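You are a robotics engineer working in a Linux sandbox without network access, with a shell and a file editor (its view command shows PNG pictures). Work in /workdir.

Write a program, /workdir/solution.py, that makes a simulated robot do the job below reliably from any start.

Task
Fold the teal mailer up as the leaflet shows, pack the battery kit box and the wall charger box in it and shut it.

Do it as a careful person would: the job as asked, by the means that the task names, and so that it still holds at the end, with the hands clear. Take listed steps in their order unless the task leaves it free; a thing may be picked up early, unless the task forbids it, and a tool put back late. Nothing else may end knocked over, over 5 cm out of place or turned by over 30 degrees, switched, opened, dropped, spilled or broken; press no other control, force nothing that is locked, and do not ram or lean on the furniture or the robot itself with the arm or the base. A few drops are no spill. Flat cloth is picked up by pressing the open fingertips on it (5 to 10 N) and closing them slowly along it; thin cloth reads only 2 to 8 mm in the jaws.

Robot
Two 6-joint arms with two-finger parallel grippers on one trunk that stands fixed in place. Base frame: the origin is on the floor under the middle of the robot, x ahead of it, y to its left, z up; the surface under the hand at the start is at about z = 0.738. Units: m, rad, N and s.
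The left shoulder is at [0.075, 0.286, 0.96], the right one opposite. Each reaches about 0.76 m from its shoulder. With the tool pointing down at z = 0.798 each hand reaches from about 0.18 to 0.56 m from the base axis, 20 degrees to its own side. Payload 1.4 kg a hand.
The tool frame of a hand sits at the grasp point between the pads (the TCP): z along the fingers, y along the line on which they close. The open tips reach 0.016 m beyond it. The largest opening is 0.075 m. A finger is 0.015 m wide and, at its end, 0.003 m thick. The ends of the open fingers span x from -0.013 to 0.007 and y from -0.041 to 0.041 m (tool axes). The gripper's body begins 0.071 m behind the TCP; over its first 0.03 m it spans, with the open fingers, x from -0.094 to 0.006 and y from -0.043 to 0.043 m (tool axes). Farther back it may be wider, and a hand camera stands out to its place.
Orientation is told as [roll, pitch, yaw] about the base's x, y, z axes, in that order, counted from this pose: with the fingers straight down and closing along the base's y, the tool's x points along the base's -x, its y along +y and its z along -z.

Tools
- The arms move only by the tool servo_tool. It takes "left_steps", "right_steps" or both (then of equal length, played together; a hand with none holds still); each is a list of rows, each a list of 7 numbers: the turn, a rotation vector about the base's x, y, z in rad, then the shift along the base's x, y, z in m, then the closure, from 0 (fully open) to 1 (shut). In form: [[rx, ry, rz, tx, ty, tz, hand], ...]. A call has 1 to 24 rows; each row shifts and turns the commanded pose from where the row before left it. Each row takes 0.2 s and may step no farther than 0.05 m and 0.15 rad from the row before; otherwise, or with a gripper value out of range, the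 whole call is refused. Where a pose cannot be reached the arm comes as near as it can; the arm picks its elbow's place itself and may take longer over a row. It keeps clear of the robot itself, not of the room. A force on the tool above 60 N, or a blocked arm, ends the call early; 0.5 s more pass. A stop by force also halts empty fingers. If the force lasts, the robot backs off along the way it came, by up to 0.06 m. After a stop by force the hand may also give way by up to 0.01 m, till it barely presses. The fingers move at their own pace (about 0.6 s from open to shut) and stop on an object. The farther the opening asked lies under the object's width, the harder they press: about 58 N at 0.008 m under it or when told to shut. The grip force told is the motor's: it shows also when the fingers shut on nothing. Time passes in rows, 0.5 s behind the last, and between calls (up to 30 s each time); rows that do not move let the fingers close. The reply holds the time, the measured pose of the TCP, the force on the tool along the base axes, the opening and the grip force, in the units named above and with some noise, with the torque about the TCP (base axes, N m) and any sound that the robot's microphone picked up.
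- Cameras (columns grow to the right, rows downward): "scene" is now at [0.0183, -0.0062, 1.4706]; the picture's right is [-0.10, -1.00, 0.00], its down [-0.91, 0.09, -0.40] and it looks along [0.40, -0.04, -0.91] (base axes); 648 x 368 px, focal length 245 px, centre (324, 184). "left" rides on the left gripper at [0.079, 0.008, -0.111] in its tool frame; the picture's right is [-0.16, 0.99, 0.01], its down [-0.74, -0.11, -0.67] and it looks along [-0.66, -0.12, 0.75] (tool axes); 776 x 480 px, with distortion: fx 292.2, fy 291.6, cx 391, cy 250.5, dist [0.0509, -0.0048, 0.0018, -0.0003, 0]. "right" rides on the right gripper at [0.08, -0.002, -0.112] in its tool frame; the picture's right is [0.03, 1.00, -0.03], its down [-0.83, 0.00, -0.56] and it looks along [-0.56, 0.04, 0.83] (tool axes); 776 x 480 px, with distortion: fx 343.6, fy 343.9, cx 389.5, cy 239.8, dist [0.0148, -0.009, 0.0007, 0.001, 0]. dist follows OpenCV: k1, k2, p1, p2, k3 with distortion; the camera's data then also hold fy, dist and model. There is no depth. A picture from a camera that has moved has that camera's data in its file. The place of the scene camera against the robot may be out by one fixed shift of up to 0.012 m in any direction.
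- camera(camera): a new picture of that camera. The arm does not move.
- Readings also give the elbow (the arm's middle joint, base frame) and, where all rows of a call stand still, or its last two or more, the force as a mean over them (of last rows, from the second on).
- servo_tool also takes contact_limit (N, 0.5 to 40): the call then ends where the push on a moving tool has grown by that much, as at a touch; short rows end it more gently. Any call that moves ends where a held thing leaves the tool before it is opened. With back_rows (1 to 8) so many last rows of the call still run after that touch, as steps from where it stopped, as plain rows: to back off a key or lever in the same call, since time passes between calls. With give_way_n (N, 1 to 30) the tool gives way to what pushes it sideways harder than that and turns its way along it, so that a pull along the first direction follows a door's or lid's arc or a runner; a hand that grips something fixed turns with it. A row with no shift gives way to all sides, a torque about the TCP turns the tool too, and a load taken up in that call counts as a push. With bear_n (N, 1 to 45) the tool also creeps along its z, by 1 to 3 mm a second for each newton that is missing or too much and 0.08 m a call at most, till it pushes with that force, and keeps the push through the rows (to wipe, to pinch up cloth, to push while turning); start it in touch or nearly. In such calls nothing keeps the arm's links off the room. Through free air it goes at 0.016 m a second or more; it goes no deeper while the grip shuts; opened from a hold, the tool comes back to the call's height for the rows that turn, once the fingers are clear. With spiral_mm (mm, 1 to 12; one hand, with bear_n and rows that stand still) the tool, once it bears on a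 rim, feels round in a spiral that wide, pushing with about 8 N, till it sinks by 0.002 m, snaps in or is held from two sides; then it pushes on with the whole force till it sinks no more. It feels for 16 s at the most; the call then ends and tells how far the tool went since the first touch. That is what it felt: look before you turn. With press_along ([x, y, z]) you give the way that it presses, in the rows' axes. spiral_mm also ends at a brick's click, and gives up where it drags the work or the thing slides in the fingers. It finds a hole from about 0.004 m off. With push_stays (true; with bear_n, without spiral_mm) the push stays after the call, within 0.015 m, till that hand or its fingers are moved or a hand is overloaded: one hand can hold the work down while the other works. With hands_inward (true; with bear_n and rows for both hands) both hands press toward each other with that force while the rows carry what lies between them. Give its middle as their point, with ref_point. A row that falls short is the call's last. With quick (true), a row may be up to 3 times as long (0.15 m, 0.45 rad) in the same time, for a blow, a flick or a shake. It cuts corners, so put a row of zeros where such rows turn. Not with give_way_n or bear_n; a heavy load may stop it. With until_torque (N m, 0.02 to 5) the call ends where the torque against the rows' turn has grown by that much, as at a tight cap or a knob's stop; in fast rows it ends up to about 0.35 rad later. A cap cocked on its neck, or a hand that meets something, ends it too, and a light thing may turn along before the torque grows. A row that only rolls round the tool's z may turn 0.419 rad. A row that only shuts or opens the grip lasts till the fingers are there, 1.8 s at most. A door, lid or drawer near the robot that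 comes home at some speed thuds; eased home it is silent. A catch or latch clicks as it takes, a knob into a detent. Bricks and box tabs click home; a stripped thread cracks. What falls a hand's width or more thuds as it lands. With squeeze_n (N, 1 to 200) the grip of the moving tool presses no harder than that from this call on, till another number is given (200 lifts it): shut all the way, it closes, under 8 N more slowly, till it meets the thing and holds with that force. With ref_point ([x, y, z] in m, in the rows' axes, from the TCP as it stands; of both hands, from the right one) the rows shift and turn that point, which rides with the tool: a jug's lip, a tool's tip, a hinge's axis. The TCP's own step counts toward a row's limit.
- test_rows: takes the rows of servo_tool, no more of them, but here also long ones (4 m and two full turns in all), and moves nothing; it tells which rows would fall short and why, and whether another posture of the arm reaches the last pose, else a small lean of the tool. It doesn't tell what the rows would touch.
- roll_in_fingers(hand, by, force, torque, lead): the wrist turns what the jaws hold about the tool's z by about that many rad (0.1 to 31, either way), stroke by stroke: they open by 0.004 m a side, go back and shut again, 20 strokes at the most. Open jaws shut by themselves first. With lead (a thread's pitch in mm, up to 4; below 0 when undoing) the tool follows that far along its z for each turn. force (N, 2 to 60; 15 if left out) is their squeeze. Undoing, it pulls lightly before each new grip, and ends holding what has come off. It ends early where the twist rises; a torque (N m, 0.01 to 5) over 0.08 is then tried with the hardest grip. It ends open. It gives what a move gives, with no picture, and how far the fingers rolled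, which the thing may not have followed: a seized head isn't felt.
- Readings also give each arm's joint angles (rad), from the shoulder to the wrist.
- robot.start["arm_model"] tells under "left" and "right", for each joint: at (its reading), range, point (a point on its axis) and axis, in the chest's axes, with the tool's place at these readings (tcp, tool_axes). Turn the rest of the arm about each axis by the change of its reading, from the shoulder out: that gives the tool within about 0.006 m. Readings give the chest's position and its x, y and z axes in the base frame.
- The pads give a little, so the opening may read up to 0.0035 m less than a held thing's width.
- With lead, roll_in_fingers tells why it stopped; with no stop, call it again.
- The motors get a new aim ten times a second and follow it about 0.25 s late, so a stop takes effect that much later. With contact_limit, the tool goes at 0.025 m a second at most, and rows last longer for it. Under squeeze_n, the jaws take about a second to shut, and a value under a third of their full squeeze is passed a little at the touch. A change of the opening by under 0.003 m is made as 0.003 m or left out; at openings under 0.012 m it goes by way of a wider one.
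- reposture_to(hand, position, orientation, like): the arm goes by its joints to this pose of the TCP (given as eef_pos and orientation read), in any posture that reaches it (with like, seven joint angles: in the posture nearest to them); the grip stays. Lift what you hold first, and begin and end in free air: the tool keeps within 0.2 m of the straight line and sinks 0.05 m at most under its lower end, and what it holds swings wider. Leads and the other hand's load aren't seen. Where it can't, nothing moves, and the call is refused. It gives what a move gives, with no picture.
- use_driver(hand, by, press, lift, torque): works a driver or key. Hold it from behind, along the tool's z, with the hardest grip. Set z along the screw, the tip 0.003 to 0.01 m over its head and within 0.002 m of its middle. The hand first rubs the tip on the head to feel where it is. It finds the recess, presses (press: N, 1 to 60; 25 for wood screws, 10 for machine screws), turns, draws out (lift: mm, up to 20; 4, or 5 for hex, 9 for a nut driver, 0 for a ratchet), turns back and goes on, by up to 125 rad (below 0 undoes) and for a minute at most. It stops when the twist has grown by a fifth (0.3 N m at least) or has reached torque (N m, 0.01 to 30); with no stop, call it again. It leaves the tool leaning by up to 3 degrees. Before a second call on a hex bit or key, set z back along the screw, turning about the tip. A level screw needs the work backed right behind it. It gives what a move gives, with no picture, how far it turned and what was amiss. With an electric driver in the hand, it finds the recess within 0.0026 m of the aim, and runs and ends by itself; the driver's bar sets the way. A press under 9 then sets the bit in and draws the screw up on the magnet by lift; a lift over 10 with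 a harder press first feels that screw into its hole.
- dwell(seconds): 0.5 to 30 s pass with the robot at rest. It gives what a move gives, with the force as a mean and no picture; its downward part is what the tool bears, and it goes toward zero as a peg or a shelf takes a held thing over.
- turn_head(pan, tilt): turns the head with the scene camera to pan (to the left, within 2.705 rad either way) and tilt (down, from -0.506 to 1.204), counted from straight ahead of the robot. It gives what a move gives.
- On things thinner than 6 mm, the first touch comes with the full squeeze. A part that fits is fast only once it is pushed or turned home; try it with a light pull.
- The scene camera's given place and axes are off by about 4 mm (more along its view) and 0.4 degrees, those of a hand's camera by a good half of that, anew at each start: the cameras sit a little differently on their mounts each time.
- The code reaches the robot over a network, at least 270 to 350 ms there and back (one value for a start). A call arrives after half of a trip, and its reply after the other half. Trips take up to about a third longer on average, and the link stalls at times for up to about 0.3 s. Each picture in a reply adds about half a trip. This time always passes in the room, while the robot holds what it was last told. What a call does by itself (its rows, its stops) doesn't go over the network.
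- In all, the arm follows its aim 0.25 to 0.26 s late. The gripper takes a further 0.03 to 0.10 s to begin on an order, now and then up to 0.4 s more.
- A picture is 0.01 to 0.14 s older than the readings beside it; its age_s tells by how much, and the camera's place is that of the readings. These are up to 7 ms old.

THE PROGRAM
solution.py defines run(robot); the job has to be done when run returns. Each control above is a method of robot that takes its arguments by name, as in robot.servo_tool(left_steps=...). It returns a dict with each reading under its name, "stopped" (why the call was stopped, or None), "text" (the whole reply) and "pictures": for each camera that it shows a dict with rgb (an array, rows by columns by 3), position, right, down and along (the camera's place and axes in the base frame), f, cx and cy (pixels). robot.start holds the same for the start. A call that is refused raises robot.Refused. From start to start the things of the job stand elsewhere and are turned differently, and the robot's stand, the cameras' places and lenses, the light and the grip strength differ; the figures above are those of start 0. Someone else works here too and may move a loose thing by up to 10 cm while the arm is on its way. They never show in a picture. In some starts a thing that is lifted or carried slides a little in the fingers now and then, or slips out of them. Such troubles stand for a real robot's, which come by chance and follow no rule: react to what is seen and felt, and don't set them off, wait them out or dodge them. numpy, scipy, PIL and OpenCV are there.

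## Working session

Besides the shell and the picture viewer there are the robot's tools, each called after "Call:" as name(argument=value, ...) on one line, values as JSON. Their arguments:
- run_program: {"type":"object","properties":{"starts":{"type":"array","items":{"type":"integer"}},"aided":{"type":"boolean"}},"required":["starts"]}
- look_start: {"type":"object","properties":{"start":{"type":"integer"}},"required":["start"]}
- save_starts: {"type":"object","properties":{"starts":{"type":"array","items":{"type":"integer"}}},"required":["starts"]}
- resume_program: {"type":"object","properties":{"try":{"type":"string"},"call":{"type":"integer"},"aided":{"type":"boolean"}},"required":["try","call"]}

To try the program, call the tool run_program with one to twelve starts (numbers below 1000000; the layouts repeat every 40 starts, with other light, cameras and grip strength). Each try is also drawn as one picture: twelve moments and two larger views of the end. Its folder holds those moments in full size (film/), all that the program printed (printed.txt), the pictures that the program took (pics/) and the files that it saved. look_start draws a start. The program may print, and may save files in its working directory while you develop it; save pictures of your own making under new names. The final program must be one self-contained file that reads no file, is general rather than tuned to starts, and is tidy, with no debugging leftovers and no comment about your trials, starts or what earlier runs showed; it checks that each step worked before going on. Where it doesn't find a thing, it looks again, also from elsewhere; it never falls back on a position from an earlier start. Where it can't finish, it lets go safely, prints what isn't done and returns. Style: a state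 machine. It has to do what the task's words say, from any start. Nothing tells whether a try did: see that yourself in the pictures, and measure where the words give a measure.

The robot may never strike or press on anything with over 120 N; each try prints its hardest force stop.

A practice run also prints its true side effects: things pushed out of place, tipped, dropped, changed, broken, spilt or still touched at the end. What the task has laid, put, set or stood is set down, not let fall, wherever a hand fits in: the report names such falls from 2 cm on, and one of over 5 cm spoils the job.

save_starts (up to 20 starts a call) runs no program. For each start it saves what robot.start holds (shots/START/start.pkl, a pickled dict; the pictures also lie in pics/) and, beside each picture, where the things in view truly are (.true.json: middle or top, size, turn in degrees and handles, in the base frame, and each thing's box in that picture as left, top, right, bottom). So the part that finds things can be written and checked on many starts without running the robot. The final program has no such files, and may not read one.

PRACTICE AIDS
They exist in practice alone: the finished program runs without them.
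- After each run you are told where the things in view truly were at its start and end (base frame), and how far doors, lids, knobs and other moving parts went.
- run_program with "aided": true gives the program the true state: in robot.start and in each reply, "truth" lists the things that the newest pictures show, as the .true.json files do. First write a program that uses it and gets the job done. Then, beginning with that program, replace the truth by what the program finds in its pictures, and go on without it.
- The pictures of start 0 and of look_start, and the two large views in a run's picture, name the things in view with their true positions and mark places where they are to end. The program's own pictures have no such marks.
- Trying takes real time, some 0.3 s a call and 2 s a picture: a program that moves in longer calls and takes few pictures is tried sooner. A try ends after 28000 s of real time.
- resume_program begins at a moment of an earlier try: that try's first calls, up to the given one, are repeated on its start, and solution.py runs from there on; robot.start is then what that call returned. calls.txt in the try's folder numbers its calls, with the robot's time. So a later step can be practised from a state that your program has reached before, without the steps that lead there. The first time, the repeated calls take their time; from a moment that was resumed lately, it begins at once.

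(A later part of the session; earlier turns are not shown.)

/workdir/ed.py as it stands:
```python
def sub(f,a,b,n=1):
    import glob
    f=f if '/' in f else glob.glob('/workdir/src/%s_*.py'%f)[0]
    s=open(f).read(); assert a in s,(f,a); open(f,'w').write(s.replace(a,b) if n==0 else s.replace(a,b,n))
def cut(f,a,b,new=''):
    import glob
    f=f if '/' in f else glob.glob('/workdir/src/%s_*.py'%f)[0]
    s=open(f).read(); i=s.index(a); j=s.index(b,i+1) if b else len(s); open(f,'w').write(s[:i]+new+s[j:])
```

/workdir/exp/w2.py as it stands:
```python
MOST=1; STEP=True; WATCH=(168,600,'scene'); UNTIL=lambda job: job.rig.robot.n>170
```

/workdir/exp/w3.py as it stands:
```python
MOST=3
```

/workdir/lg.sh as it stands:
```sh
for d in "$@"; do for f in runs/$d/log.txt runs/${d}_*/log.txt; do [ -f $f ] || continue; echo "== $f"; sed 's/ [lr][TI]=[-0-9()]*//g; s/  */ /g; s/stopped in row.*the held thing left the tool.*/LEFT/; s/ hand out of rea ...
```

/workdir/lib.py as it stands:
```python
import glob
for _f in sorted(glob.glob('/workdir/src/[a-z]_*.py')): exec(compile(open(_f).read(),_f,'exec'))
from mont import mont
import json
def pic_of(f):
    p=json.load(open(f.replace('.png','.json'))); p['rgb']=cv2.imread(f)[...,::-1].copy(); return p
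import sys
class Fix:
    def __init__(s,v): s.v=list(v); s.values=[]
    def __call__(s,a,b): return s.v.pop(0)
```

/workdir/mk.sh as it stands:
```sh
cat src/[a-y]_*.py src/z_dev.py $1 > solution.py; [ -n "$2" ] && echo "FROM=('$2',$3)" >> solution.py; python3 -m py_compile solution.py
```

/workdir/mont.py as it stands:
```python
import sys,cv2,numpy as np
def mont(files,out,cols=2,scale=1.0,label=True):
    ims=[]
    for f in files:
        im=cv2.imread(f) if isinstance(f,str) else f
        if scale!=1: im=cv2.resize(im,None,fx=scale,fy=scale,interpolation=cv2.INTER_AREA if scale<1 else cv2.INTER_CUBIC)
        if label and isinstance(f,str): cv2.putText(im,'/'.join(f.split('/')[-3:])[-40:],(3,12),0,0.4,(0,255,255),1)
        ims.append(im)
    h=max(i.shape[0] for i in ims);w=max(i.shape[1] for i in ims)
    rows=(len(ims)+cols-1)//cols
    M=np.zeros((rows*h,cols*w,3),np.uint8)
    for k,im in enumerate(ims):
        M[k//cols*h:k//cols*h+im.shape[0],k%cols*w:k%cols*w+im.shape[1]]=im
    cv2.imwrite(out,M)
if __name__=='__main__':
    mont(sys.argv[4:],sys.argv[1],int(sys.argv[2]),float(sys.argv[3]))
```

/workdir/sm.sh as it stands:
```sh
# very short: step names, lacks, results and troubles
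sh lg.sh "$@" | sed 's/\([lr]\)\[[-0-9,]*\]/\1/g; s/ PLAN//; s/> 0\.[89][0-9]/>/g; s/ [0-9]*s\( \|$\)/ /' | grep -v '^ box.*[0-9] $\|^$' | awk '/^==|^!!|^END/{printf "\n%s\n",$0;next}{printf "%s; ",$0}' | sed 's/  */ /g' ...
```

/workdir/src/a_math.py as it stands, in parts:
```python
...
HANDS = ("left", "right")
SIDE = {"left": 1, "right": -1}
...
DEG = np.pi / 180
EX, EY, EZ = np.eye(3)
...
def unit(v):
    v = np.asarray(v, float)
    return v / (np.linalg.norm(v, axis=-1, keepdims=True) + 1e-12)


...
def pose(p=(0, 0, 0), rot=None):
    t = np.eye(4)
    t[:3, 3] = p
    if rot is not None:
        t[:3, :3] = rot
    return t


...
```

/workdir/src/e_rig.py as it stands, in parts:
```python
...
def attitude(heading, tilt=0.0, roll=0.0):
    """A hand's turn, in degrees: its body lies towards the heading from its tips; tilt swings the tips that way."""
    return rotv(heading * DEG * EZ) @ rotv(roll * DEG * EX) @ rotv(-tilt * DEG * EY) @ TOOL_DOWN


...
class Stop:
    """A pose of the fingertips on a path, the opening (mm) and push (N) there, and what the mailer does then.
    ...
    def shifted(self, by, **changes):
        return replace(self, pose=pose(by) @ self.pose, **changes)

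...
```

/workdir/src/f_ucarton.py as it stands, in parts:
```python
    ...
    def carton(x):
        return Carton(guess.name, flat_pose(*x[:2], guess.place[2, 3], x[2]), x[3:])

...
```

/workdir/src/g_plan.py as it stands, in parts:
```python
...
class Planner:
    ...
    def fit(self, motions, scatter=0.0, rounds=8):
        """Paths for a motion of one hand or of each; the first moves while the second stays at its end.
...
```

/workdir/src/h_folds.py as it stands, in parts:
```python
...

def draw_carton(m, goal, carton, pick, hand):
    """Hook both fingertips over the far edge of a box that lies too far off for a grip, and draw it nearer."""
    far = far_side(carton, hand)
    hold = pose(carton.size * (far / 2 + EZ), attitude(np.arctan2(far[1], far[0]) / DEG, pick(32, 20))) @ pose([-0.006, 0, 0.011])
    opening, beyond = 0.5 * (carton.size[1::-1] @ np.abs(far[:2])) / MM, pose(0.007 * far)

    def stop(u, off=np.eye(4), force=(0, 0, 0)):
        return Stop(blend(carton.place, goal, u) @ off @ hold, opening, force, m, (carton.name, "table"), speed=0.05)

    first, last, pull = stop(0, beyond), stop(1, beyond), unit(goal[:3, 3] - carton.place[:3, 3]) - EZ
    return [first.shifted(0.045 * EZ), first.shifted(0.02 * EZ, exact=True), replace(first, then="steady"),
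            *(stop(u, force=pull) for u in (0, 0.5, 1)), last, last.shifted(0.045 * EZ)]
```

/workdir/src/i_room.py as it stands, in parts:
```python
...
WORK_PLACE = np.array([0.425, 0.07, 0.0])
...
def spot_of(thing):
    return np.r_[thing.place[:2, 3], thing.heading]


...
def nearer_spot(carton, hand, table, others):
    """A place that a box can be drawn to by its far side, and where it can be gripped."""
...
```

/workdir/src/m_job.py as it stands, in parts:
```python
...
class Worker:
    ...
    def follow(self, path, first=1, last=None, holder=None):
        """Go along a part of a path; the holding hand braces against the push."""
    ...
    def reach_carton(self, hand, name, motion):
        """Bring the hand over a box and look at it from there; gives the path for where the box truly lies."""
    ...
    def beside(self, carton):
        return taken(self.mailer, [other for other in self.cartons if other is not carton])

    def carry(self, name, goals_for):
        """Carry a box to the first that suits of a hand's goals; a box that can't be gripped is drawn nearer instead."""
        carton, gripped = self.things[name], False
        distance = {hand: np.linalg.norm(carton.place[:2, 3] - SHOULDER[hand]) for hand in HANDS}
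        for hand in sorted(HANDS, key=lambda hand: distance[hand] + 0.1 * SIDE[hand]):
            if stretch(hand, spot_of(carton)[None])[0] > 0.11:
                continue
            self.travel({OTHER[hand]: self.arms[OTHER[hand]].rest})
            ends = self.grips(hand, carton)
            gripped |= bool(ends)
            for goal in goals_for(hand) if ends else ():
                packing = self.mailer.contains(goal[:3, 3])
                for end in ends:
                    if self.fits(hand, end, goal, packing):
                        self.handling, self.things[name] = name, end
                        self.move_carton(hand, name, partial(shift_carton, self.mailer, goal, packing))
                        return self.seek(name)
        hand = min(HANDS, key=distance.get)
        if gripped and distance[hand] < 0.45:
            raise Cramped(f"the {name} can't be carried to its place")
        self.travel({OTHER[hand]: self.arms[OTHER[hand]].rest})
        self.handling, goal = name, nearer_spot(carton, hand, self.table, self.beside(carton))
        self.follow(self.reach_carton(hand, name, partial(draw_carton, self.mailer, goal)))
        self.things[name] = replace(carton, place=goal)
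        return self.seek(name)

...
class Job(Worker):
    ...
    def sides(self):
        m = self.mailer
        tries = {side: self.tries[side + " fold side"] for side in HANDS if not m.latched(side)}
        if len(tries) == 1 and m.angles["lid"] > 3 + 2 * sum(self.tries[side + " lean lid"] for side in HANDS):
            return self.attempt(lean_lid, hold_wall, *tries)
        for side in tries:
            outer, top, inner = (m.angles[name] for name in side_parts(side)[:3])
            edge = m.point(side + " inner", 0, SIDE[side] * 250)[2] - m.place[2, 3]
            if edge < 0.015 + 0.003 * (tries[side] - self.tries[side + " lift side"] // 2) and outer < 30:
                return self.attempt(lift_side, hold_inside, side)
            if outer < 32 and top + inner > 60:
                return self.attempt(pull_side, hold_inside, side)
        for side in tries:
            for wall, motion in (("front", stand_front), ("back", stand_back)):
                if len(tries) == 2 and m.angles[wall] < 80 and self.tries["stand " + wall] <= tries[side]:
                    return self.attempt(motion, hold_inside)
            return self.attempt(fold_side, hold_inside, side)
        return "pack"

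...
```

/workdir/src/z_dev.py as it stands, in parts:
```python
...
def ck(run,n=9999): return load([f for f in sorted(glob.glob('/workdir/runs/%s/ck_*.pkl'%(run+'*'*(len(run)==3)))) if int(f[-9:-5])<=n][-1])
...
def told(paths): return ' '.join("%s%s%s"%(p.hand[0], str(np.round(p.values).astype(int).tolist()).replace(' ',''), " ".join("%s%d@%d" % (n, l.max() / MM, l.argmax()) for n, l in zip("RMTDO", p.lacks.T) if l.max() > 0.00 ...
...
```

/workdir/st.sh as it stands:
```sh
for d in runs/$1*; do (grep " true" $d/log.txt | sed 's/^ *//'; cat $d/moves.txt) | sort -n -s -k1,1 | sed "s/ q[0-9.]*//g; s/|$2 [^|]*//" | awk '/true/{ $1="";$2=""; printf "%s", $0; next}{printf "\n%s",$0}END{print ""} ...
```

```bash
cd /workdir && sh sm.sh 111_start40 | cut -c1-1500; sh sm.sh 111_start52 | tail -8 | cut -c1-900; cat src/i_room.py
```

```text
== runs/111_start40/log.txt
 box b 594,-305 0 was 600,-300 0; 63 drag l r; [76] stopped in row 2 (right hand): the arm was blocked (hand on something outside); 
!! place: stopped in row 2 (right hand): the arm was blocked (hand on something outside) > @364,162/-5.4 >
90 drag l r > @358,184/29.1; 143 lift_front r l > tilt7.8 B=8; 163 drag l r > @365,192/24.9 tilt6.3; 180 raise_front rR3@8 l > @377,194/26.1 F=40 B=25; 198 drag r > @377,145/-4.1; 213 raise_back r l > B=43; 225 drag r > @423,75/1.5; 240 crease_back lR6@0 r > B=83 lBE=-15 rBE=-13; 260 crease_front r l B3@8 > F=84 lFE=-12 rFE=-13; 275 crease_back_ear l r > @428,74/0.7 B=79 lBE=79 lW=-0(-19) rW=-5; 295 twist_front_ear l r > lFE=83 lW=-0(-19); 313 crease_back_ear r l > B=67 lW=-1(-19) rBE=85; 329 twist_front_ear r l > lW=-2(-19) rFE=85; 347 lift_side l r > lW=-3(-19); 364 lift_side r l > lW=-4(-19); 380 stand_back l r > B=85 lW=-12; 394 fold_side lM3@14 r; [412] heard: click, click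 > 0.78 F=89 lFE=83(90) lBE=79(90) lO=90; 423 fold_side r l B4@19 ; [438] heard: click, click > 0.72 rO=90; 450 draw_carton r; 453 draw_carton r; box b 547,-308 -0 was 554,-305 0; 463 draw_carton r; 466 draw_carton r; box b 502,-303 -1 was 507,-298 -0; 476 draw_carton r; 479 draw_carton r; box b 456,-298 -0 was 462,-293 -1; 487 draw_carton r; 490 draw_carton r; box b 409,-292 0 was 416,-288 -0; 500 draw_carton r; 503 draw_carton r; 512 draw_carton r; 515 draw_carton r; box b 257,-251 3 was 275,-205 -44; Not done: packing the battery kit box did not work, so the mailer is not folded, packed and shut.; 
END done 533 real 1366 cpu 176
518 draw_carton r; 
!! pack: the battery kit box has been moved > 0.79 > 0.74
538 draw_carton r; 
!! pack: the battery kit box has been moved > 0.79 > 0.74
558 draw_carton r; 
!! pack: the battery kit box has been moved > > 0.75
Not done: packing the battery kit box did not work, so the mailer is not folded, packed and shut.; 
END done 583 real 1386 cpu 175


# ---------------------------------------------------------------- where things should lie

WORK_PLACE = np.array([0.425, 0.07, 0.0])
FLAT_PLACE = np.array([0.402, 0.11, 4 * DEG])
WORK_LEEWAY = np.array([0.012, 0.07, 5 * DEG])


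def laid_out(points, spots):
    """The points, given in a thing's own frame, for each of its spots (x, y, heading)."""
    x, y, heading = np.asarray(spots).T[..., None]
    u, v, z = np.asarray(points).T
    return np.stack(np.broadcast_arrays(x + u * np.cos(heading) - v * np.sin(heading),
                                        y + u * np.sin(heading) + v * np.cos(heading), z), -1)


def spot_of(thing):
    return np.r_[thing.place[:2, 3], thing.heading]


def all_spots(xs, ys, headings):
    return np.stack(np.meshgrid(xs, ys, np.multiply(headings, DEG)), -1).reshape(-1, 3)


def outline_points(m):
    panel, point = (column[(EDGES[3] > 0) & EDGES[4]][::3] for column in EDGES[:2])
    return np.einsum("nij,nj->ni", m.stack[panel, :3, :3], point) + m.stack[panel, :3, 3]


def awkwardness(m, table, spots):
    """How badly the mailer would lie at each spot for the next folds."""
    def lack(points, wanted):
        return np.maximum(wanted - table.gaps(laid_out(points, spots)).min(1), 0)

    cost = (((spots - (FLAT_PLACE if m.flat else WORK_PLACE)) / WORK_LEEWAY) ** 2).sum(1)
    if m.flat:
        # The front edge needs room for the hand and gives no hold where it is flush with the table's rim.
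        # Nothing may swing up under the robot's deck.
        edge = laid_out([(-0.135, 0.05, 0), (-0.135, -0.05, 0)], spots)
        rim = sample(table.rim, on_grid(edge))
        room = np.minimum(edge[..., 0].max(1) - 0.212, np.maximum(rim - 0.032, np.minimum(-rim, -0.005)).min(1))
        room = np.minimum(room, laid_out(outline_points(Mailer(np.eye(4))), spots)[..., 0].min(1) - DECK[1, 0] - 0.008)
        cost = np.sqrt(cost) + (np.maximum(-room, 0) / 0.004) ** 2 + (np.maximum(np.abs(spots[:, 1]) - 0.22, 0) / 0.02) ** 2
    elif all(map(m.latched, HANDS)):
        # Either hand has to reach all of the inside.
        cost += (np.maximum(np.abs(spots[:, 1]) - 0.075, 0) / 0.012) ** 2
    else:
        beside = [(u, side * v, table.z + z) for side in (1, -1) for u in (-0.02, 0.05) for v, z in ((0.28, 0), (0.33, 0.005))]
        cost += np.minimum(lack(beside, 0) / 0.005, 2) ** 2
    corners = laid_out([(u, v, 0) for u, v in ((-0.05, 0.1), (-0.05, -0.1), (0, 0.15), (0, -0.15))], spots)
    overhang = np.maximum(-sample(table.rim, on_grid(corners)).min(1), 0)
    across = laid_out([(0, v, 0) for v in np.arange(-0.25, 0.25, 0.01)], spots)
    uneven = sample(table.plain, on_grid(across)).min(1) < 0.005
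    snags = sum(weight * np.exp(-(((spots - snag) / [0.025, 0.04, 0.15]) ** 2).sum(1)) for snag, weight in table.snags[m.flat].items())
    return cost + (lack(outline_points(m.at(0, 0, 0)), table.margin) / 0.004) ** 2 + (overhang / 0.005) ** 2 + uneven + snags


def best_spot(m, table):
    spots = all_spots(np.arange(0.305, 0.45, 0.01), np.arange(-0.2, 0.3, 0.015), range(-48, 49, 4))
    return spots[awkwardness(m, table, spots).argmin()]


def sliding_way(m, table, goal):
    """Poses of the mailer from here to the goal, drawn back towards the robot where it would meet something."""
    start, points = spot_of(m), outline_points(m.at(0, 0, 0))
    way = [m]
    for spot in np.linspace(start, goal, 3 + int(np.linalg.norm((goal - start) * [1, 1, 0.25]) / 0.05))[1:-1]:
        nearer = spot - np.outer(np.arange(0, 0.06, 0.005), EX)
        room = np.minimum(table.gaps(laid_out(points, nearer)).min(1), table.margin)
        way.append(m.at(*nearer[(room + 0.2 * nearer[:, 0]).argmax()]))
    return way + [m.at(*goal)]


def working_zone(m, table, spot):
    """For each cell, how far it lies outside the room that the mailer and the hands will need."""
    way = sliding_way(m, table, spot)
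    raised = way[-1].bent({wall: max(m.angles[wall], 42) for wall in ("front", "back")})
    way += sliding_way(raised, table, best_spot(raised, table))
    beside = [way[-1].point("base", x, side * y) for x, y in ((-170, 200), (-70, 390), (100, 390), (300, 260)) for side in (1, -1)]
    return distance_to(np.any([hull(beside)] + [hull(outline_points(now)) for now in way], 0)) - 0.01


def footprint(carton, margin=0.0):
    return [(x * carton.size[0], y * (carton.size[1] + 2 * margin), 0) for x in (-0.5, 0, 0.5) for y in (-0.5, 0, 0.5)]


def taken(mailer, cartons):
    """For each cell, how far it lies from the mailer and the boxes."""
    return distance_to(np.any([hull(apply(mailer.frames[name], PANELS[name].corners)) for name in NAMES]
                              + [hull(apply(carton.place, footprint(carton))) for carton in cartons], 0))


def crowding(carton, spots, distance, margin=0.0):
    """How far a box at each spot would reach into what a map of distances stands for."""
    return np.maximum(-sample(distance, on_grid(laid_out(footprint(carton, margin), spots))).min(1), 0)


def stretch(hand, spots):
    """How far a box at each spot lies beyond where the hand grips it with ease."""
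    x, y = (spots[:, :2] - SHOULDER[hand]).T
    return np.hypot(x, y) - 0.46 - 0.1 * np.cos(spots[:, 2] - np.arctan2(y, x)) ** 2


def parking_spots(carton, hand, table, zone, others):
    """Places for a box outside the working zone, the best first."""
    spots = all_spots(np.arange(0.22, 0.62, 0.02), SIDE[hand] * np.arange(-0.1, 0.7, 0.02), range(-90, 91, 30))
    x, y = (spots[:, :2] - SHOULDER[hand]).T
    cost = (crowding(carton, spots, zone) / 0.01 + crowding(carton, spots, np.minimum(table.plain - 0.003, others - 0.02), 0.015) / 0.002
            + np.maximum(stretch(hand, spots), 0) / 0.01 + np.abs(np.hypot(x, y) - 0.36) / 0.1
            + np.linalg.norm(spots[:, :2] - WORK_PLACE[:2], axis=1) / 0.15)
    chosen = []
    for _ in range(25):
        chosen.append(spots[cost.argmin()])
        cost[np.abs((spots - chosen[-1]) * [1, 1, 0.1]).max(1) < 0.045] = np.inf
    return [flat_pose(x, y, table.z, heading) for x, y, heading in chosen]


def far_side(carton, hand):
    """The one of a box's four sides that faces away from the arm, in its own axes."""
    return max((EX, -EX, EY, -EY), key=lambda side: (carton.place[:2, :3] @ side) @ unit(carton.place[:2, 3] - SHOULDER[hand])
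               + 0.25 * abs(side[1]))


def nearer_spot(carton, hand, table, others):
    """A place that a box can be drawn to by its far side, and where it can be gripped."""
    moves = all_spots(np.arange(-0.2, 0.05, 0.01), np.arange(-0.2, 0.21, 0.01), range(-45, 46, 15))
    length, start, room = np.hypot(*moves.T[:2]), spot_of(carton), np.minimum(table.plain, others - 0.008)
    askew = 1 + dot(laid_out([far_side(carton, hand)], np.outer(start[2] + moves[:, 2] / 2, EZ))[:, 0, :2], unit(moves[:, :2]))
    cost = (np.maximum(stretch(hand, start + moves), 0) / 0.01 + length / 0.1 + np.abs(moves[:, 2]) * 0.3 / (length + 0.01)
            + sum(crowding(carton, start + u * moves, room) for u in (0.2, 0.4, 0.6, 0.8, 1)) / 0.008 + 10 * (length < 0.03)
            + (askew / 0.08) ** 2)
    x, y, heading = start + moves[cost.argmin()]
    return flat_pose(x, y, table.z, heading)
```

View /workdir/runs/123_start40/film.png

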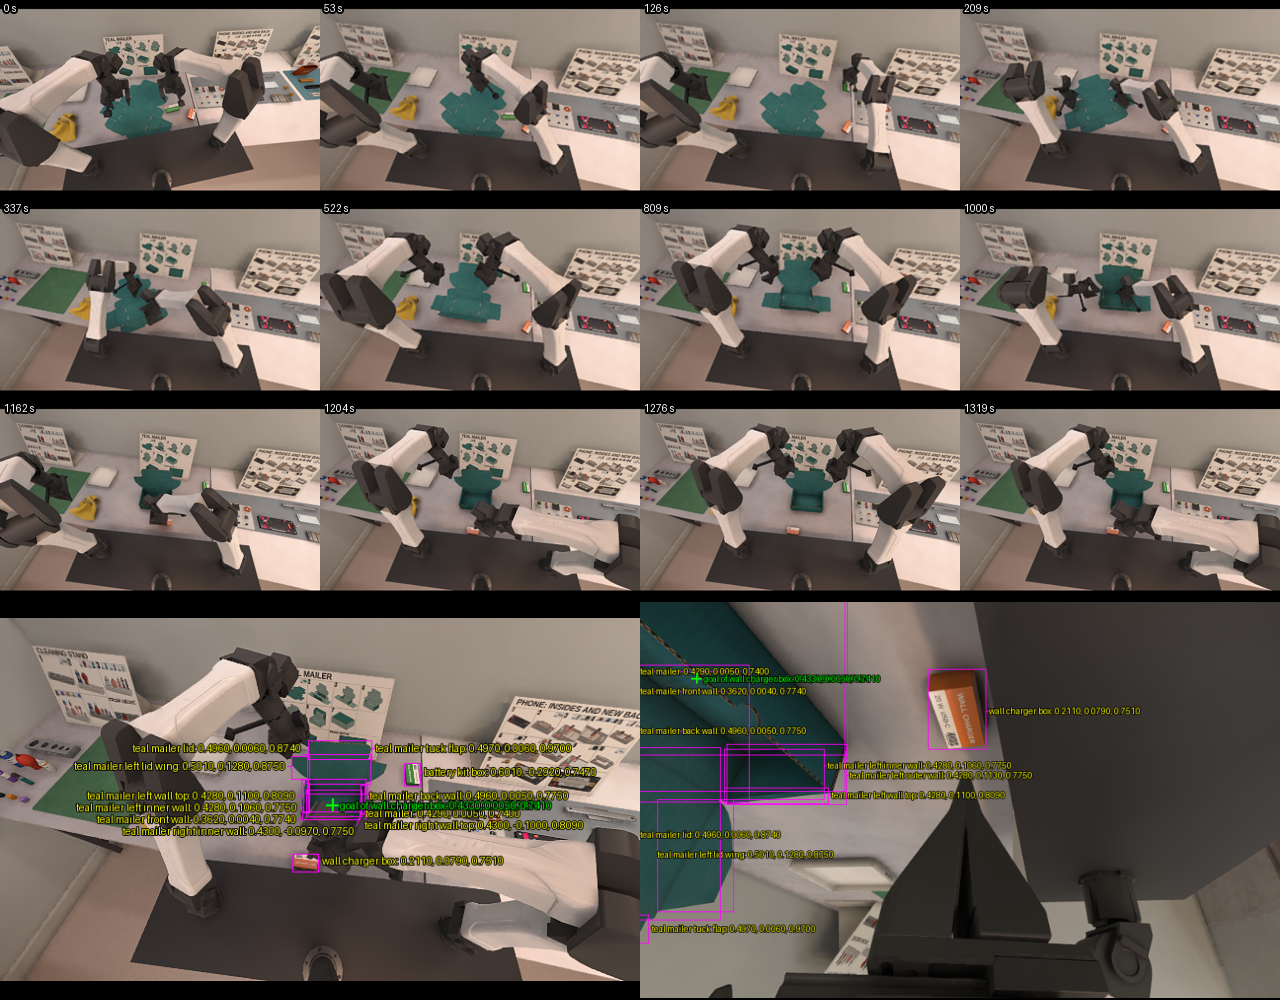

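```bash
cd /workdir && cat src/g_plan.py; sed -n 1,30p src/f_ucarton.py
```

```text
# ---------------------------------------------------------------- keeping clear

FROM_TIP = np.hypot(*fingers(0)[:, [0, 2]].T)
COARSE = np.r_[0:len(FROM_TIP):3, -60:0]


class Picks:
    """Hands out a motion's free figures: each its usual value, moved within its range by the next deviation."""

    def __init__(self, deviations=()):
        self.deviations = deviations
        self.values = []

    def __call__(self, usual, spread):
        k = len(self.values)
        self.values.append(usual + spread * np.tanh(self.deviations[k] if k < len(self.deviations) else 0))
        return self.values[-1]


@dataclass
class Path:
    hand: str
    stops: list
    joints: list
    bodies: list
    lacks: np.ndarray
    values: list


class Planner:
    """Fits motions to the arms' reach and to the room that there is, and finds the ways between them."""

    def __init__(self, arms):
        self.arms = arms
        self.table = 0.74
        self.things = {}
        self.random = np.random.default_rng(0)

    def bodies(self, hand, q=None, opening=None, push=(0, 0, 0), at=(0, 0, 0)):
        """An arm where it truly is, and where the robot's own check for collisions has it."""
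        arm = self.arms[hand]
        if q is None:
            q, opening, push = arm.goal_q, arm.opening, arm.push
        return arm.balls(q, opening), arm.balls(q, opening, push, at)

    @staticmethod
    def lack_between(one, other):
        between = min(ball_gap(a[COARSE], b[COARSE]) for a, b in zip(one, other))
        return np.interp(between, [-0.1, 0.02, 0.036, 0.136], [0.244, 0.004, 0, -0.2])

    def lacks(self, bodies, mailer, touch=(), clasp=()):
        """How much room is lacking towards the mailer, the table, the robot's deck and the other things."""
        balls = bodies[0]
        depth = np.r_[FROM_TIP, np.full(len(balls) - len(FROM_TIP), 0.1)]
        free = 0.004 + 0.08 * np.minimum(depth, 0.1)
        near = np.minimum(free, 0.3 * (depth - 0.04))
        wanted = np.array([near - (name in clasp) if name in touch else free for name in NAMES + ["table"]])
        lack = wanted - np.vstack([mailer.gaps(balls), balls[:, 2] - balls[:, 3] - self.table])
        return np.array([lack[:-1].max(), lack[-1].max(), 2 * max(0.012 - deck_gap(balls), 0.024 - deck_gap(bodies[1])),
                         max((-thing.gap(balls + np.outer(free, [0, 0, 0, 1]))
                              for name, thing in self.things.items() if name not in touch), default=-1)])

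    def trace(self, hand, motion, deviations=(), old=None, only=None):
        """The path for these deviations; with an old path, only some of its stops are worked out anew."""
        arm, picks = self.arms[hand], Picks(deviations)
        stops = motion(picks, hand)
        found = list(zip(old.joints, old.bodies, old.lacks)) if old else [None] * len(stops)
        for k in only if old else range(len(stops)):
            stop = stops[k]
            q, beyond = arm.reach(stop.pose)
            bodies = self.bodies(hand, q, stop.opening, stop.force, stop.at)
            strain = 0.15 * (np.abs(arm.lead(q, stop.force, stop.at)).max() - 0.23)
            found[k] = q, bodies, np.r_[max(beyond, strain), self.lacks(bodies, stop.mailer, stop.touch, stop.clasp)]
        joints, bodies, lacks = zip(*found)
        return Path(hand, stops, joints, bodies, np.array(lacks), picks.values)

    def lacks_of(self, paths, only=None):
        """All lacks of the paths, the last being those of the still hand at each stop of the moving one."""
        work, holder = paths[0], paths[-1]
        still = holder.bodies[-1] if paths[1:] else self.bodies(OTHER[work.hand])
        paired = paths[1:] and len(work.stops) == len(holder.stops)
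        between = np.full(len(work.stops), -1.0)
        for k in range(sum(stop.held for stop in work.stops)) if only is None else only:
            stop = work.stops[k]
            between[k] = self.lack_between(work.bodies[k], holder.bodies[k] if paired else still) + 0.0005 * np.hypot(*stop.force[:2])
            if paths[1:] and not paired:
                between[k] = max(between[k], self.lacks(still, stop.mailer, holder.stops[-1].touch)[0])
        return np.concatenate([path.lacks.ravel() for path in paths] + [between])

    def fit(self, motions, scatter=0.0, rounds=8):
        """Paths for a motion of one hand or of each; the first moves while the second stays at its end.

        Gives the paths, the largest lack of room or reach in m, and a cost."""
        def traced(x):
            paths = [self.trace(*motion, x[owner == k]) for k, motion in enumerate(motions.items())]
            return paths, self.lacks_of(paths)

        def misfit(x, lacks):
            return np.r_[np.maximum(lacks, 0) / 0.0015, x]

        counts = []
        for hand, motion in motions.items():
            motion(picks := Picks(), hand)
            counts.append(len(picks.values))
        owner = np.repeat(range(len(counts)), counts)
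        x = self.random.normal(0, scatter, len(owner))
        paths, lacks = traced(x)
        for _ in range(rounds):
            if lacks.max() < 0.001:
                break
            now, slopes = misfit(x, lacks), []
            pairs = np.flatnonzero(lacks[-len(paths[0].stops):] > -0.001)
            for k, step in zip(owner, 0.05 * np.eye(len(x))):
                path, near = paths[k], list(paths)
                only = {*np.flatnonzero(path.lacks.max(1) > -0.001), *np.minimum(pairs, len(path.stops) - 1), len(path.stops) - 1}
                near[k] = self.trace(path.hand, motions[path.hand], (x + step)[owner == k], path, only)
                slopes.append((misfit(x + step, self.lacks_of(near, pairs)) - now) / 0.05)
            slopes = np.array(slopes)
            for damping in (0.3, 3, 20, 150):
                step = np.clip(np.linalg.solve(slopes @ slopes.T + damping * np.eye(len(x)), -slopes @ now), -0.7, 0.7)
                tried = traced(x + step)
                if np.linalg.norm(misfit(x + step, tried[1])) < 0.99 * np.linalg.norm(now):
                    x, (paths, lacks) = x + step, tried
                    break
            else:
                break
        return paths, lacks.max(), np.linalg.norm(misfit(x, lacks))

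    def route(self, hand, goal, opening, mailer):
        """Joint angles to pass through on the way to the goal, or None."""
        arm, other = self.arms[hand], self.bodies(OTHER[hand])

        def bodies(q):
            balls, aimed = self.bodies(hand, q, opening)
            if arm.cargo:
                balls = np.vstack([carry(arm.true_tcp(q, arm.way) @ TIP, arm.cargo.balls()), balls])
            return balls, aimed

        def lack(bodies):
            around = self.things.get("surroundings")
            return max(self.lacks(bodies, mailer).max(), self.lack_between(bodies, other), -around.gap(bodies[0], 0.07) if around else -1)

        def span(a, b):
            return np.linalg.norm((a - b) * [0.45, 0.45, 0.4, 0.25, 0.2, 0.1])

        def clear(a, b):
            steps, centres = np.linspace(a, b, 2 + int(span(a, b) / 0.012)), {}
            for k in sorted(range(len(steps)), key=lambda k: -k % 4):
                there = bodies(steps[k])
                if lack(there) > max(-0.012, *(slack - 0.15 * span(steps[k], end) for end, slack in ends)):
                    return False
                centres[k] = there[0][sure, :3]
            return not any(mailer.pierced(centres[k - 1], centres[k]) for k in range(1, len(steps)))

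        nodes = [arm.goal_q, goal]
        ends = [(q, max(lack(bodies(q)), 0) + 0.003) for q in nodes]
        sure = np.all([mailer.gaps(bodies(q)[0]).min(0) > 0 for q in nodes], 0)
        if self.lack_between(self.bodies(hand, goal, opening), other) > 0.018:
            return None
        for q in nodes[:2]:
            tips = arm.true_tcp(q, arm.way) @ TIP
            for up, back, out in ((0.05, 0, 0), (0, 0.05, 0), (0.1, 0.02, 0), (0.02, 0.1, 0), (0.06, 0.03, 0.1),
                                  (0.17, 0.03, 0), (0.12, 0.03, 0.2)):
                nodes.append(arm.solve(pose([0, SIDE[hand] * out, up]) @ tips @ pose([0, 0, -back]), q, margin=0.15)[0])
        nodes.append(arm.rest)
        nodes += [np.clip(nodes[k % len(nodes)] + self.random.normal(0, 0.25, 6), arm.low + 0.15, arm.high - 0.15)
                  for k in range(34)]
        queue, reached = [(0, 0, [0])], set()
        while queue:
            _, length, way = heapq.heappop(queue)
            if way[-1] in reached or (way[1:] and not clear(nodes[way[-2]], nodes[way[-1]])):
                continue
            if way[-1] == 1:
                return [nodes[k] for k in way[1:]]
            reached.add(way[-1])
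            for k in set(range(len(nodes))) - reached:
                further = length + span(nodes[way[-1]], nodes[k]) + 0.01
                heapq.heappush(queue, (further + 1.3 * span(nodes[k], goal), further, way + [k]))
        return None


# ---------------------------------------------------------------- finding the two boxes

def tint(view, name):
    """How much of a box's own colour, green or orange, each pixel has."""
    r, g, b = np.moveaxis(view.image, 2, 0)
    return np.maximum(g - np.maximum(r, b) if "battery" in name else np.minimum(r - g, 3 * (g - b)), 0)


SQUARE = np.array([(-0.5, -0.5), (0.5, -0.5), (0.5, 0.5), (-0.5, 0.5)])
COLOURED_TOP = [(x, max(y, -0.08), 1) for x, y in SQUARE]
WHITE_TOP = [(x, min(y, -0.08), 1) for x, y in SQUARE]
FLANKS = [[(*a, 0), (*b, 0), (*b, 1), (*a, 1)] for a, b in zip(SQUARE, np.roll(SQUARE, -1, 0))]


def fit_carton(view, guess, mailer):
    """Fit a box, coloured but for a white strip along its top, to the picture. Gives it and the share left unexplained."""
    frame = view.project(replace(guess, size=guess.size + [0.05, 0.05, 0]).points(FLANKS)).reshape(-1, 2)
    low, high = np.clip([frame.min(0), frame.max(0)], 0, view.size - 1)
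    stride = max(1, np.sqrt(np.prod(high - low) / 2500))
    uv = np.stack(np.meshgrid(*map(np.arange, low, high + 1, [stride] * 2)), -1).reshape(-1, 2)
    spots = view.on_level(uv, guess.place[2, 3] + guess.size[2])
    uv = uv[view.shows(uv) & (mailer.hits(view.pose[:3, 3], spots).min(0) > 0)]
    if len(uv) < 100:
        return guess, 1.0
    colour, light = (sample(image, uv[None])[0] for image in (tint(view, guess.name), view.light))
    strong = colour > 0.22 * (light + 20)
    if strong.sum() < 25:
        return guess, 1.0
```

```bash
cd /workdir && cat > tmp/p1.py <<'E'
from lib import *
job=ck('123_start40',497)
c=job.things['wall charger box']; print(spot_of(c),c.size*1000, job.things['battery kit box'].size*1000)
for h in HANDS: job.arms[h].goal_q=job.arms[h].rest
for hand in HANDS:
  for end in map(c.facing,(c.heading,c.heading+np.pi)):
    p,l,_=job.planner.fit({hand:partial(shift_carton,job.mailer,end.place,False,end)}); print(round(end.heading/DEG),told(p))
E
python3 - < tmp/p1.py; sh st.sh 123 x | sed -n 1,22p | cut -c1-120
```

```text
[0.2 0.1 1.5] [86.9 45.4 26. ] [102.5  53.3  18. ]
88 l[-9]R19@2 D50@2
-92 l[15]D51@2
88 r[-9]D55@2
-92 r[15]R44@2 D60@2
454 |r -172,-350,38 e-3.3,-0.8,-1.0 F0,-1,1 p0,0,0 w75.0
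458 |r -171,-349,10 e-2.6,0.5,2.3 F-1,-1,0 p0,0,0 w75.0
463 |r -163,-349,56 e5.4,-0.2,-1.6 F-0,-0,-2 p0,0,0 w40.3
468 |r -173,-80,18 e-1.9,-4.0,-1.5 F0,-1,0 p0,0,0 w40.3
470 |r -170,-74,11 e0.4,2.1,5.2 F0,-0,5 p0,0,0 w40.3
472 |r -169,-72,43 e2.4,3.8,0.8 F1,0,-1 p0,0,0 w53.4
481 |l -164,422,309 e4.0,-0.1,-1.3 F-1,-1,-2 p0,0,0 w0.0
483 |r -167,-114,167 e2.6,2.5,2.0 F-0,1,-1 p0,0,0 w74.6
502 |l -217,-7,161 e4.2,-1.2,0.4 F-0,-0,-1 p0,0,0 w44.0
504 |r -179,-582,307 e2.4,-2.7,-0.1 F-1,1,-3 p0,0,0 w0.0
520 |l -32,107,43 e-2.1,1.6,0.6 F0,0,1 p0,0,0 w32.0
523 |l -30,104,42 e0.3,-1.1,-0.1 F-2,-1,6 p0,0,0 w9.0
524 |l -34,30,41 e0.8,4.2,-0.7 F-3,2,3 p0,0,0 w9.0
525 |l -35,26,41 e0.5,0.4,-0.6 F-1,3,0 p-0,-1,0 w9.0
526 |l -35,27,92 e1.1,1.8,0.0 F-0,-0,-2 p0,0,0 w32.0
539 |l -215,81,163 e3.5,-1.6,1.3 F0,-0,-2 p0,0,0 w44.0
541 |r -168,-502,310 e3.2,-1.2,0.2 F-1,2,-2 p0,0,0 w0.0
```

```bash
cd /workdir && cat > tmp/e.py <<'E'
from ed import *
sub('h','''def draw_carton(m, goal, carton, pick, hand):''','''def nudge_carton(m, goal, carton, pick, hand):
    """With shut fingers, push a box that lies too near the robot's deck for a grip away from it."""
    way = unit(goal[:3, 3] - carton.place[:3, 3])
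    behind = 0.008 * EZ - way / (2 * np.abs(way @ carton.place[:3, :3]) / (carton.size + 0.016)).max()
    turn = attitude(-SIDE[hand] * pick(80, 60), pick(15, 30), -SIDE[hand] * pick(25, 25))
    first, last = (Stop(pose(place[:3, 3] + behind, turn), mailer=m, touch=(carton.name, "table"), speed=0.05)
                   for place in (pose(-0.008 * way) @ carton.place, goal))
    return [first.shifted(0.06 * EZ + 0.02 * way), first.shifted(0.028 * EZ, exact=True), first, last,
            last.shifted(-0.006 * way), last.shifted(0.06 * EZ)]


def draw_carton(m, goal, carton, pick, hand):''')
sub('m','''        self.handling, goal = name, nearer_spot(carton, hand, self.table, self.beside(carton))
        self.follow(self.reach_carton(hand, name, partial(draw_carton, self.mailer, goal)))
''','''        motion, goal = draw_carton, nearer_spot(carton, hand, self.table, self.beside(carton))
        if carton.place[0, 3] < 0.26:
            motion, goal = nudge_carton, pose((0.28 - carton.place[0, 3]) * EX) @ carton.place
        self.handling = name
        self.follow(self.reach_carton(hand, name, partial(motion, self.mailer, goal)))
''')
sub('i','''            + np.linalg.norm(spots[:, :2] - WORK_PLACE[:2], axis=1) / 0.15)''','''            + np.linalg.norm(spots[:, :2] - WORK_PLACE[:2], axis=1) / 0.15 + np.maximum(0.3 - spots[:, 0], 0) / 0.04)''')
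E
python3 - < tmp/e.py; sh mk.sh exp/w3.py; cat > tmp/p1.py <<'E'
from lib import *
job=ck('123_start40',497)
c=job.things['wall charger box']
for h in HANDS: job.arms[h].goal_q=job.arms[h].rest
for hand in HANDS:
    p,l,_=job.planner.fit({hand:partial(nudge_carton,job.mailer,pose(0.07*EX)@c.place,c)}); print(told(p))
E
python3 - < tmp/p1.py; ls runs/123_start40 | grep ck_
```

```text
l[81,15,26]
r[95,15,32]D3@1
ck_0476_.pkl
ck_0479_.pkl
ck_0495_.pkl
ck_0500_.pkl
ck_0516_.pkl
ck_0532_.pkl
ck_0537_.pkl
ck_0553_.pkl
```

```bash
cd /workdir && sh mk.sh exp/w3.py 123_start40 495
```

```text
(no output)
```

Call:
resume_program(try="123_start40", call=495, aided=true)

```text
start 40: the program ran to its end; ended at 1416 s after 110 calls; force stops 0; side effects: none; picture: runs/124_start40/film.png
truly, at the start (base frame, m): teal mailer middle [0.318, 0.116, 0.74], turned -122.0 degrees; battery kit box middle [0.339, -0.149, 0.747], turned 95.0 degrees; teal mailer inside top [0.321, 0.114, 0.741], turned -122.0 degrees; wall charger box middle [0.273, -0.269, 0.751], turned -31.0 degrees; teal mailer right back ear middle [0.331, -0.051, 0.74], turned to 0.0 degrees (shut 90.0, open 0.0); teal mailer right lid wing middle [0.423, -0.095, 0.74], turned to 0.0 degrees (shut 90.0, open 0.0); teal mailer right inner wall middle [0.202, -0.069, 0.74], turned to 0.0 degrees (shut 90.0, open 0.0); teal mailer right wall top middle [0.222, -0.037, 0.74], turned to 0.0 degrees (shut 90.0, open 0.0); teal mailer right outer wall middle [0.242, -0.005, 0.74], turned to 0.0 degrees (shut 90.0, open 0.0); teal mailer front wall middle [0.233, 0.169, 0.74], turned to 0.0 degrees (shut 90.0, open 0.0); teal mailer back wall middle [0.404, 0.062, 0.74], turned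 to -0.0 degrees (shut 90.0, open 0.0); teal mailer left outer wall middle [0.394, 0.237, 0.74], turned to 0.0 degrees (shut 90.0, open 0.0); teal mailer left front ear middle [0.305, 0.283, 0.74], turned to -0.0 degrees (shut 90.0, open 0.0); teal mailer left wall top middle [0.414, 0.269, 0.74], turned to 0.0 degrees (shut 90.0, open 0.0); teal mailer left back ear middle [0.474, 0.177, 0.74], turned to 0.0 degrees (shut 90.0, open 0.0); teal mailer lid middle [0.488, 0.009, 0.74], turned to -0.0 degrees (shut 90.0, open 0.0)
truly, at the end (base frame, m): teal mailer middle [0.434, 0.083, 0.74], turned -90.0 degrees; battery kit box middle [0.44, 0.048, 0.75], turned 0.0 degrees; teal mailer inside top [0.438, 0.083, 0.741], turned -90.0 degrees; wall charger box middle [0.443, 0.12, 0.754], turned 1.0 degrees; teal mailer left lid wing middle [0.478, 0.195, 0.875], turned to 56.3 degrees (shut 90.0, open 0.0); teal mailer right lid wing middle [0.503, -0.04, 0.875], turned to -6.8 degrees (shut 90.0, open 0.0); teal mailer tuck flap middle [0.498, 0.083, 0.97], turned to 0.0 degrees (shut 90.0, open 0.0); teal mailer left wall top middle [0.433, 0.188, 0.809], turned to 93.6 degrees (shut 90.0, open 0.0); teal mailer right wall top middle [0.434, -0.022, 0.809], turned to 92.2 degrees (shut 90.0, open 0.0); teal mailer lid middle [0.499, 0.083, 0.874], turned to 0.8 degrees (shut 90.0, open 0.0); teal mailer left outer wall middle [0.433, 0.192, 0.775], turned to 89.6 degrees (shut 90.0, open 0.0); teal mailer left inner wall middle [0.433, 0.185, 0.775], turned to 85.8 degrees (shut 90.0, open 0.0); teal mailer left front ear middle [0.397, 0.188, 0.774], turned to 89.6 degrees (shut 90.0, open 0.0); teal mailer left back ear middle [0.47, 0.188, 0.773], turned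 to 89.6 degrees (shut 90.0, open 0.0); teal mailer right outer wall middle [0.434, -0.025, 0.775], turned to 89.6 degrees (shut 90.0, open 0.0); teal mailer right inner wall middle [0.434, -0.018, 0.775], turned to 87.2 degrees (shut 90.0, open 0.0)
truly, parts that move: teal mailer right back ear turns from 90 (shut) to 0 (open) degrees: 0 at the start, 0 to 89.6 on the way, 89.6 at the end; teal mailer right lid wing turns from 90 (shut) to 0 (open) degrees: 0 at the start, -6.8 to 0 on the way, -6.8 at the end; teal mailer right inner wall turns from 90 (shut) to 0 (open) degrees: 0 at the start, 0 to 87.3 on the way, 87.2 at the end; teal mailer right wall top turns from 90 (shut) to 0 (open) degrees: 0 at the start, 0 to 93.7 on the way, 92.2 at the end; teal mailer right outer wall turns from 90 (shut) to 0 (open) degrees: 0 at the start, 0 to 90.1 on the way, 89.6 at the end; teal mailer front wall turns from 90 (shut) to 0 (open) degrees: 0 at the start, 0 to 89.3 on the way, 89.3 at the end; teal mailer back wall turns from 90 (shut) to 0 (open) degrees: -0 at the start, -0 to 89.9 on the way, 89.9 at the end; teal mailer left outer wall turns from 90 (shut) to 0 (open) degrees: 0 at the start, 0 to 89.6 on the way, 89.6 at the end
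```

```bash
cd /workdir && sh lg.sh 124;  sh mk.sh exp/w3.py 111_start52 473
```

```text
== runs/124_start40/log.txt

resumed /workdir/runs/123_start40/ck_0495_.pkl
497 PLAN nudge_carton l[81,15,26]
499 PLAN nudge_carton l[82,14,26]
 box w 286,69 94 was 280,66 88
 box w 437,111 2 was 432,113 0
534 PLAN shift_carton r[15]O5@2
588 PLAN twist_wing l[3,222,50,20] r[-30,42,25] > 0.70 lW=56
Traceback (most recent call last):
 File "solution.py", line 2715, in run
 job.step()
 ~~~~~~~~^^
 File "solution.py", line 2599, in step
 self.state = getattr(self, self.state)()
 ~~~~~~~~~~~~~~~~~~~~~~~~~^^
 File "solution.py", line 2536, in pack
 near, far = sorted(self.cartons, key=lambda carton: np.linalg.norm(gap(carton.place, m.place)[0]))
 ^^^^^^^^^
ValueError: not enough values to unpack (expected 2, got 0)

END pack 605 real 226 cpu 10
```

Call:
resume_program(try="111_start52", call=473, aided=true)

```text
start 52: the program ran to its end; ended at 1371 s after 110 calls; force stops 0; side effects: none; picture: runs/125_start52/film.png
truly, at the start (base frame, m): teal mailer middle [0.376, 0.172, 0.745], turned -84.0 degrees; battery kit box middle [0.604, -0.058, 0.753], turned -136.0 degrees; teal mailer inside top [0.38, 0.172, 0.747], turned -84.0 degrees; wall charger box middle [0.304, -0.105, 0.756], turned 165.0 degrees; teal mailer front wall middle [0.276, 0.161, 0.745], turned to 0.0 degrees (shut 90.0, open 0.0); teal mailer left outer wall middle [0.361, 0.314, 0.745], turned to 0.0 degrees (shut 90.0, open 0.0); teal mailer left front ear middle [0.263, 0.295, 0.745], turned to -0.0 degrees (shut 90.0, open 0.0); teal mailer back wall middle [0.477, 0.183, 0.745], turned to -0.0 degrees (shut 90.0, open 0.0); teal mailer left wall top middle [0.357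, 0.352, 0.745], turned to 0.0 degrees (shut 90.0, open 0.0); teal mailer right outer wall middle [0.392, 0.03, 0.745], turned to 0.0 degrees (shut 90.0, open 0.0); teal mailer left back ear middle [0.461, 0.317, 0.745], turned to 0.0 degrees (shut 90.0, open 0.0); teal mailer right front ear middle [0.292, 0.027, 0.745], turned to -0.0 degrees (shut 90.0, open 0.0); lens ring middle [0.461, -0.409, 0.759], turned -86.0 degrees; teal mailer left inner wall middle [0.353, 0.389, 0.745], turned to 0.0 degrees (shut 90.0, open 0.0); lens ring middle [0.457, -0.358, 0.759], turned -86.0 degrees; teal mailer right back ear middle [0.49, 0.048, 0.745], turned to 0.0 degrees (shut 90.0, open 0.0)
truly, at the end (base frame, m): teal mailer middle [0.422, 0.069, 0.745], turned -91.0 degrees; battery kit box middle [0.423, 0.035, 0.756], turned -1.0 degrees; teal mailer inside top [0.426, 0.069, 0.747], turned -91.0 degrees; wall charger box middle [0.426, 0.109, 0.759], turned 0.0 degrees; teal mailer left lid wing middle [0.467, 0.18, 0.88], turned to 55.9 degrees (shut 90.0, open 0.0); teal mailer right lid wing middle [0.485, -0.055, 0.88], turned to 1.2 degrees (shut 90.0, open 0.0); teal mailer tuck flap middle [0.486, 0.068, 0.975], turned to -0.0 degrees (shut 90.0, open 0.0); teal mailer left wall top middle [0.423, 0.174, 0.814], turned to 91.9 degrees (shut 90.0, open 0.0); teal mailer right wall top middle [0.42, -0.036, 0.814], turned to 92.8 degrees (shut 90.0, open 0.0); teal mailer lid middle [0.487, 0.068, 0.879], turned to 0.8 degrees (shut 90.0, open 0.0); teal mailer left outer wall middle [0.424, 0.178, 0.78], turned to 89.6 degrees (shut 90.0, open 0.0); teal mailer right outer wall middle [0.42, -0.04, 0.78], turned to 89.6 degrees (shut 90.0, open 0.0);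 teal mailer left inner wall middle [0.423, 0.17, 0.78], turned to 87.6 degrees (shut 90.0, open 0.0); teal mailer right inner wall middle [0.42, -0.032, 0.78], turned to 86.6 degrees (shut 90.0, open 0.0); teal mailer left front ear middle [0.387, 0.175, 0.779], turned to 89.6 degrees (shut 90.0, open 0.0); teal mailer right back ear middle [0.457, -0.037, 0.778], turned to 89.6 degrees (shut 90.0, open 0.0)
truly, parts that move: teal mailer front wall turns from 90 (shut) to 0 (open) degrees: 0 at the start, 0 to 147.3 on the way, 89.4 at the end; teal mailer left outer wall turns from 90 (shut) to 0 (open) degrees: 0 at the start, -8.3 to 90.4 on the way, 89.6 at the end; teal mailer left front ear turns from 90 (shut) to 0 (open) degrees: -0 at the start, -27.9 to 157.9 on the way, 89.6 at the end; teal mailer back wall turns from 90 (shut) to 0 (open) degrees: -0 at the start, -0 to 146.9 on the way, 90.1 at the end; teal mailer left wall top turns from 90 (shut) to 0 (open) degrees: 0 at the start, -0.4 to 94.3 on the way, 91.9 at the end; teal mailer right outer wall turns from 90 (shut) to 0 (open) degrees: 0 at the start, -1.9 to 90.4 on the way, 89.6 at the end; teal mailer left back ear turns from 90 (shut) to 0 (open) degrees: 0 at the start, -23.4 to 159.5 on the way, 89.6 at the end; teal mailer right front ear turns from 90 (shut) to 0 (open) degrees: -0 at the start, -27.9 to 158.5 on the way, 89.6 at the end
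```

```bash
cd /workdir && sh lg.sh 125
```

```text
== runs/125_start52/log.txt

resumed /workdir/runs/111_start52/ck_0473_.pkl
473 PLAN drag l[-30,42,25] > 0.70 @422,69/-0.4
!! pack: the battery kit box has been moved > 0.68
 box b 361,-341 90 was 365,-407 -90 > 0.70
566 PLAN twist_wing l[3,222,50,20] r[-30,42,25] > 0.72 lW=56
Traceback (most recent call last):
 File "solution.py", line 2715, in run
 job.step()
 ~~~~~~~~^^
 File "solution.py", line 2599, in step
 self.state = getattr(self, self.state)()
 ~~~~~~~~~~~~~~~~~~~~~~~~~^^
 File "solution.py", line 2536, in pack
 near, far = sorted(self.cartons, key=lambda carton: np.linalg.norm(gap(carton.place, m.place)[0]))
 ^^^^^^^^^
ValueError: not enough values to unpack (expected 2, got 0)

END pack 583 real 226 cpu 13
```

```bash
cd /workdir && grep -n 'return "pack"' src/m_job.py && cat > tmp/e.py <<'E'
from ed import *
sub('m','''        return "pack"''','''        return "flaps" if self.filled else "pack"''')
E
python3 - < tmp/e.py; grep -n '"flaps" if' src/m_job.py; sh lg.sh 111_start70 | tail -22; sh lg.sh 111_start77 | tail -9
```

```text
558:        return "pack"
558:        return "flaps" if self.filled else "pack"
366 PLAN fold_side r[12,18,34,55] l[-14,34,39,24,4] B5@19
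 [382] heard: click, click > 0.72 @427,89/-0.4 rO=90
 box b 437,123 179 was 429,122 -0
 box w 432,46 1 was 429,51 -0
448 PLAN twist_wing l[3,222,50,20] r[-30,42,25] > 0.72 @428,86/-0.5 lW=54
464 PLAN twist_wing r[2,222,50,20] l[-30,43,34] > 0.72 rW=53
480 PLAN twist_flap l[-20,77,22,9]R14@14 r[-38,49,31] B3@8 > 0.74 @429,83/-1.6 flap=76
501 PLAN lead_wings l[61,10,35] r[61,8,34] > 0.73 @374,83/-0.2 lid=25 lW=82 rW=81
519 PLAN drag l[15,0,20,38] r[20,-4,24,36] > 0.68 @452,72/-7.4 lid=21 lW=86(54) rW=77(55)
537 PLAN drag l[-46,50,45]M10@1 > 0.71 @430,69/2.6 flap=83 lW=51 rW=53
552 PLAN lead_wings l[61,14,31] r[62,15,35] > 0.75 @378,64/0.6 lid=26 lW=84 rW=83
568 PLAN drag l[15,-2,21,36] r[15,0,20,38] > 0.73 @424,71/-1.0 lid=22 lW=51 rW=82(54)
585 PLAN lead_wings l[62,15,34] r[62,15,35] > 0.72 @373,71/-2.8 lid=28 lW=85
604 PLAN drag l[15,0,20,38] r[15,-1,21,37] > 0.67 @419,72/-9.0 lid=24 lW=80
620 PLAN lead_wings l[62,15,35] r[62,15,35]
!! shut: the mailer has been moved > 0.61 @420,79/-8.4 rW=75(80) > 0.66 @419,72/-8.9 rW=80
639 PLAN lead_wings l[62,15,35] r[62,15,35]
!! shut: the mailer has been moved > 0.59 @420,79/-8.4 rW=75(80) > 0.67 @419,72/-8.9 rW=81
658 PLAN lead_wings l[62,15,35] r[62,15,35]
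!! shut: the mailer has been moved > 0.59 @419,79/-8.3 rW=75(80) > 0.66 @419,72/-8.9 rW=81
Not done: leading the wings in did not work, so the mailer is not folded, packed and shut.
END done 681 real 1858 cpu 202
 box b 437,120 -0 was 429,119 -1
658 PLAN twist_wing l[3,222,50,20] r[-30,42,25] > 0.75 lW=54
674 PLAN twist_wing r[3,222,50,20] l[-24,44,38] > 0.75 rW=53
690 PLAN twist_flap r[-11,18,13,33] l[-35,44,32] > 0.76 flap=77
707 PLAN lead_wings l[61,7,34] r[61,10,34] > 0.77 @407,89/2.0 lid=32 lW=87 rW=87
725 PLAN drag l[15,0,20,38] r[15,-17,21,36] > 0.76 @434,69/-1.3 lid=24 lW=82 rW=80
743 PLAN lead_wings l[62,15,35] r[62,15,35] > 0.77 @416,68/-1.4 lid=34 lW=88 rW=88
761 PLAN tuck_flap r[11,32] l[15,0,20,38] > 0.80 lid=95(91) flap=95(89)
END done 790 real 2030 cpu 249
```

```bash
cd /workdir && echo "MOST=1; STEP=True; WATCH=(501,900,'scene'); UNTIL=lambda job: job.rig.robot.n>503" > exp/w2.py; sh mk.sh exp/w2.py 111_start70 501
```

```text
(no output)
```

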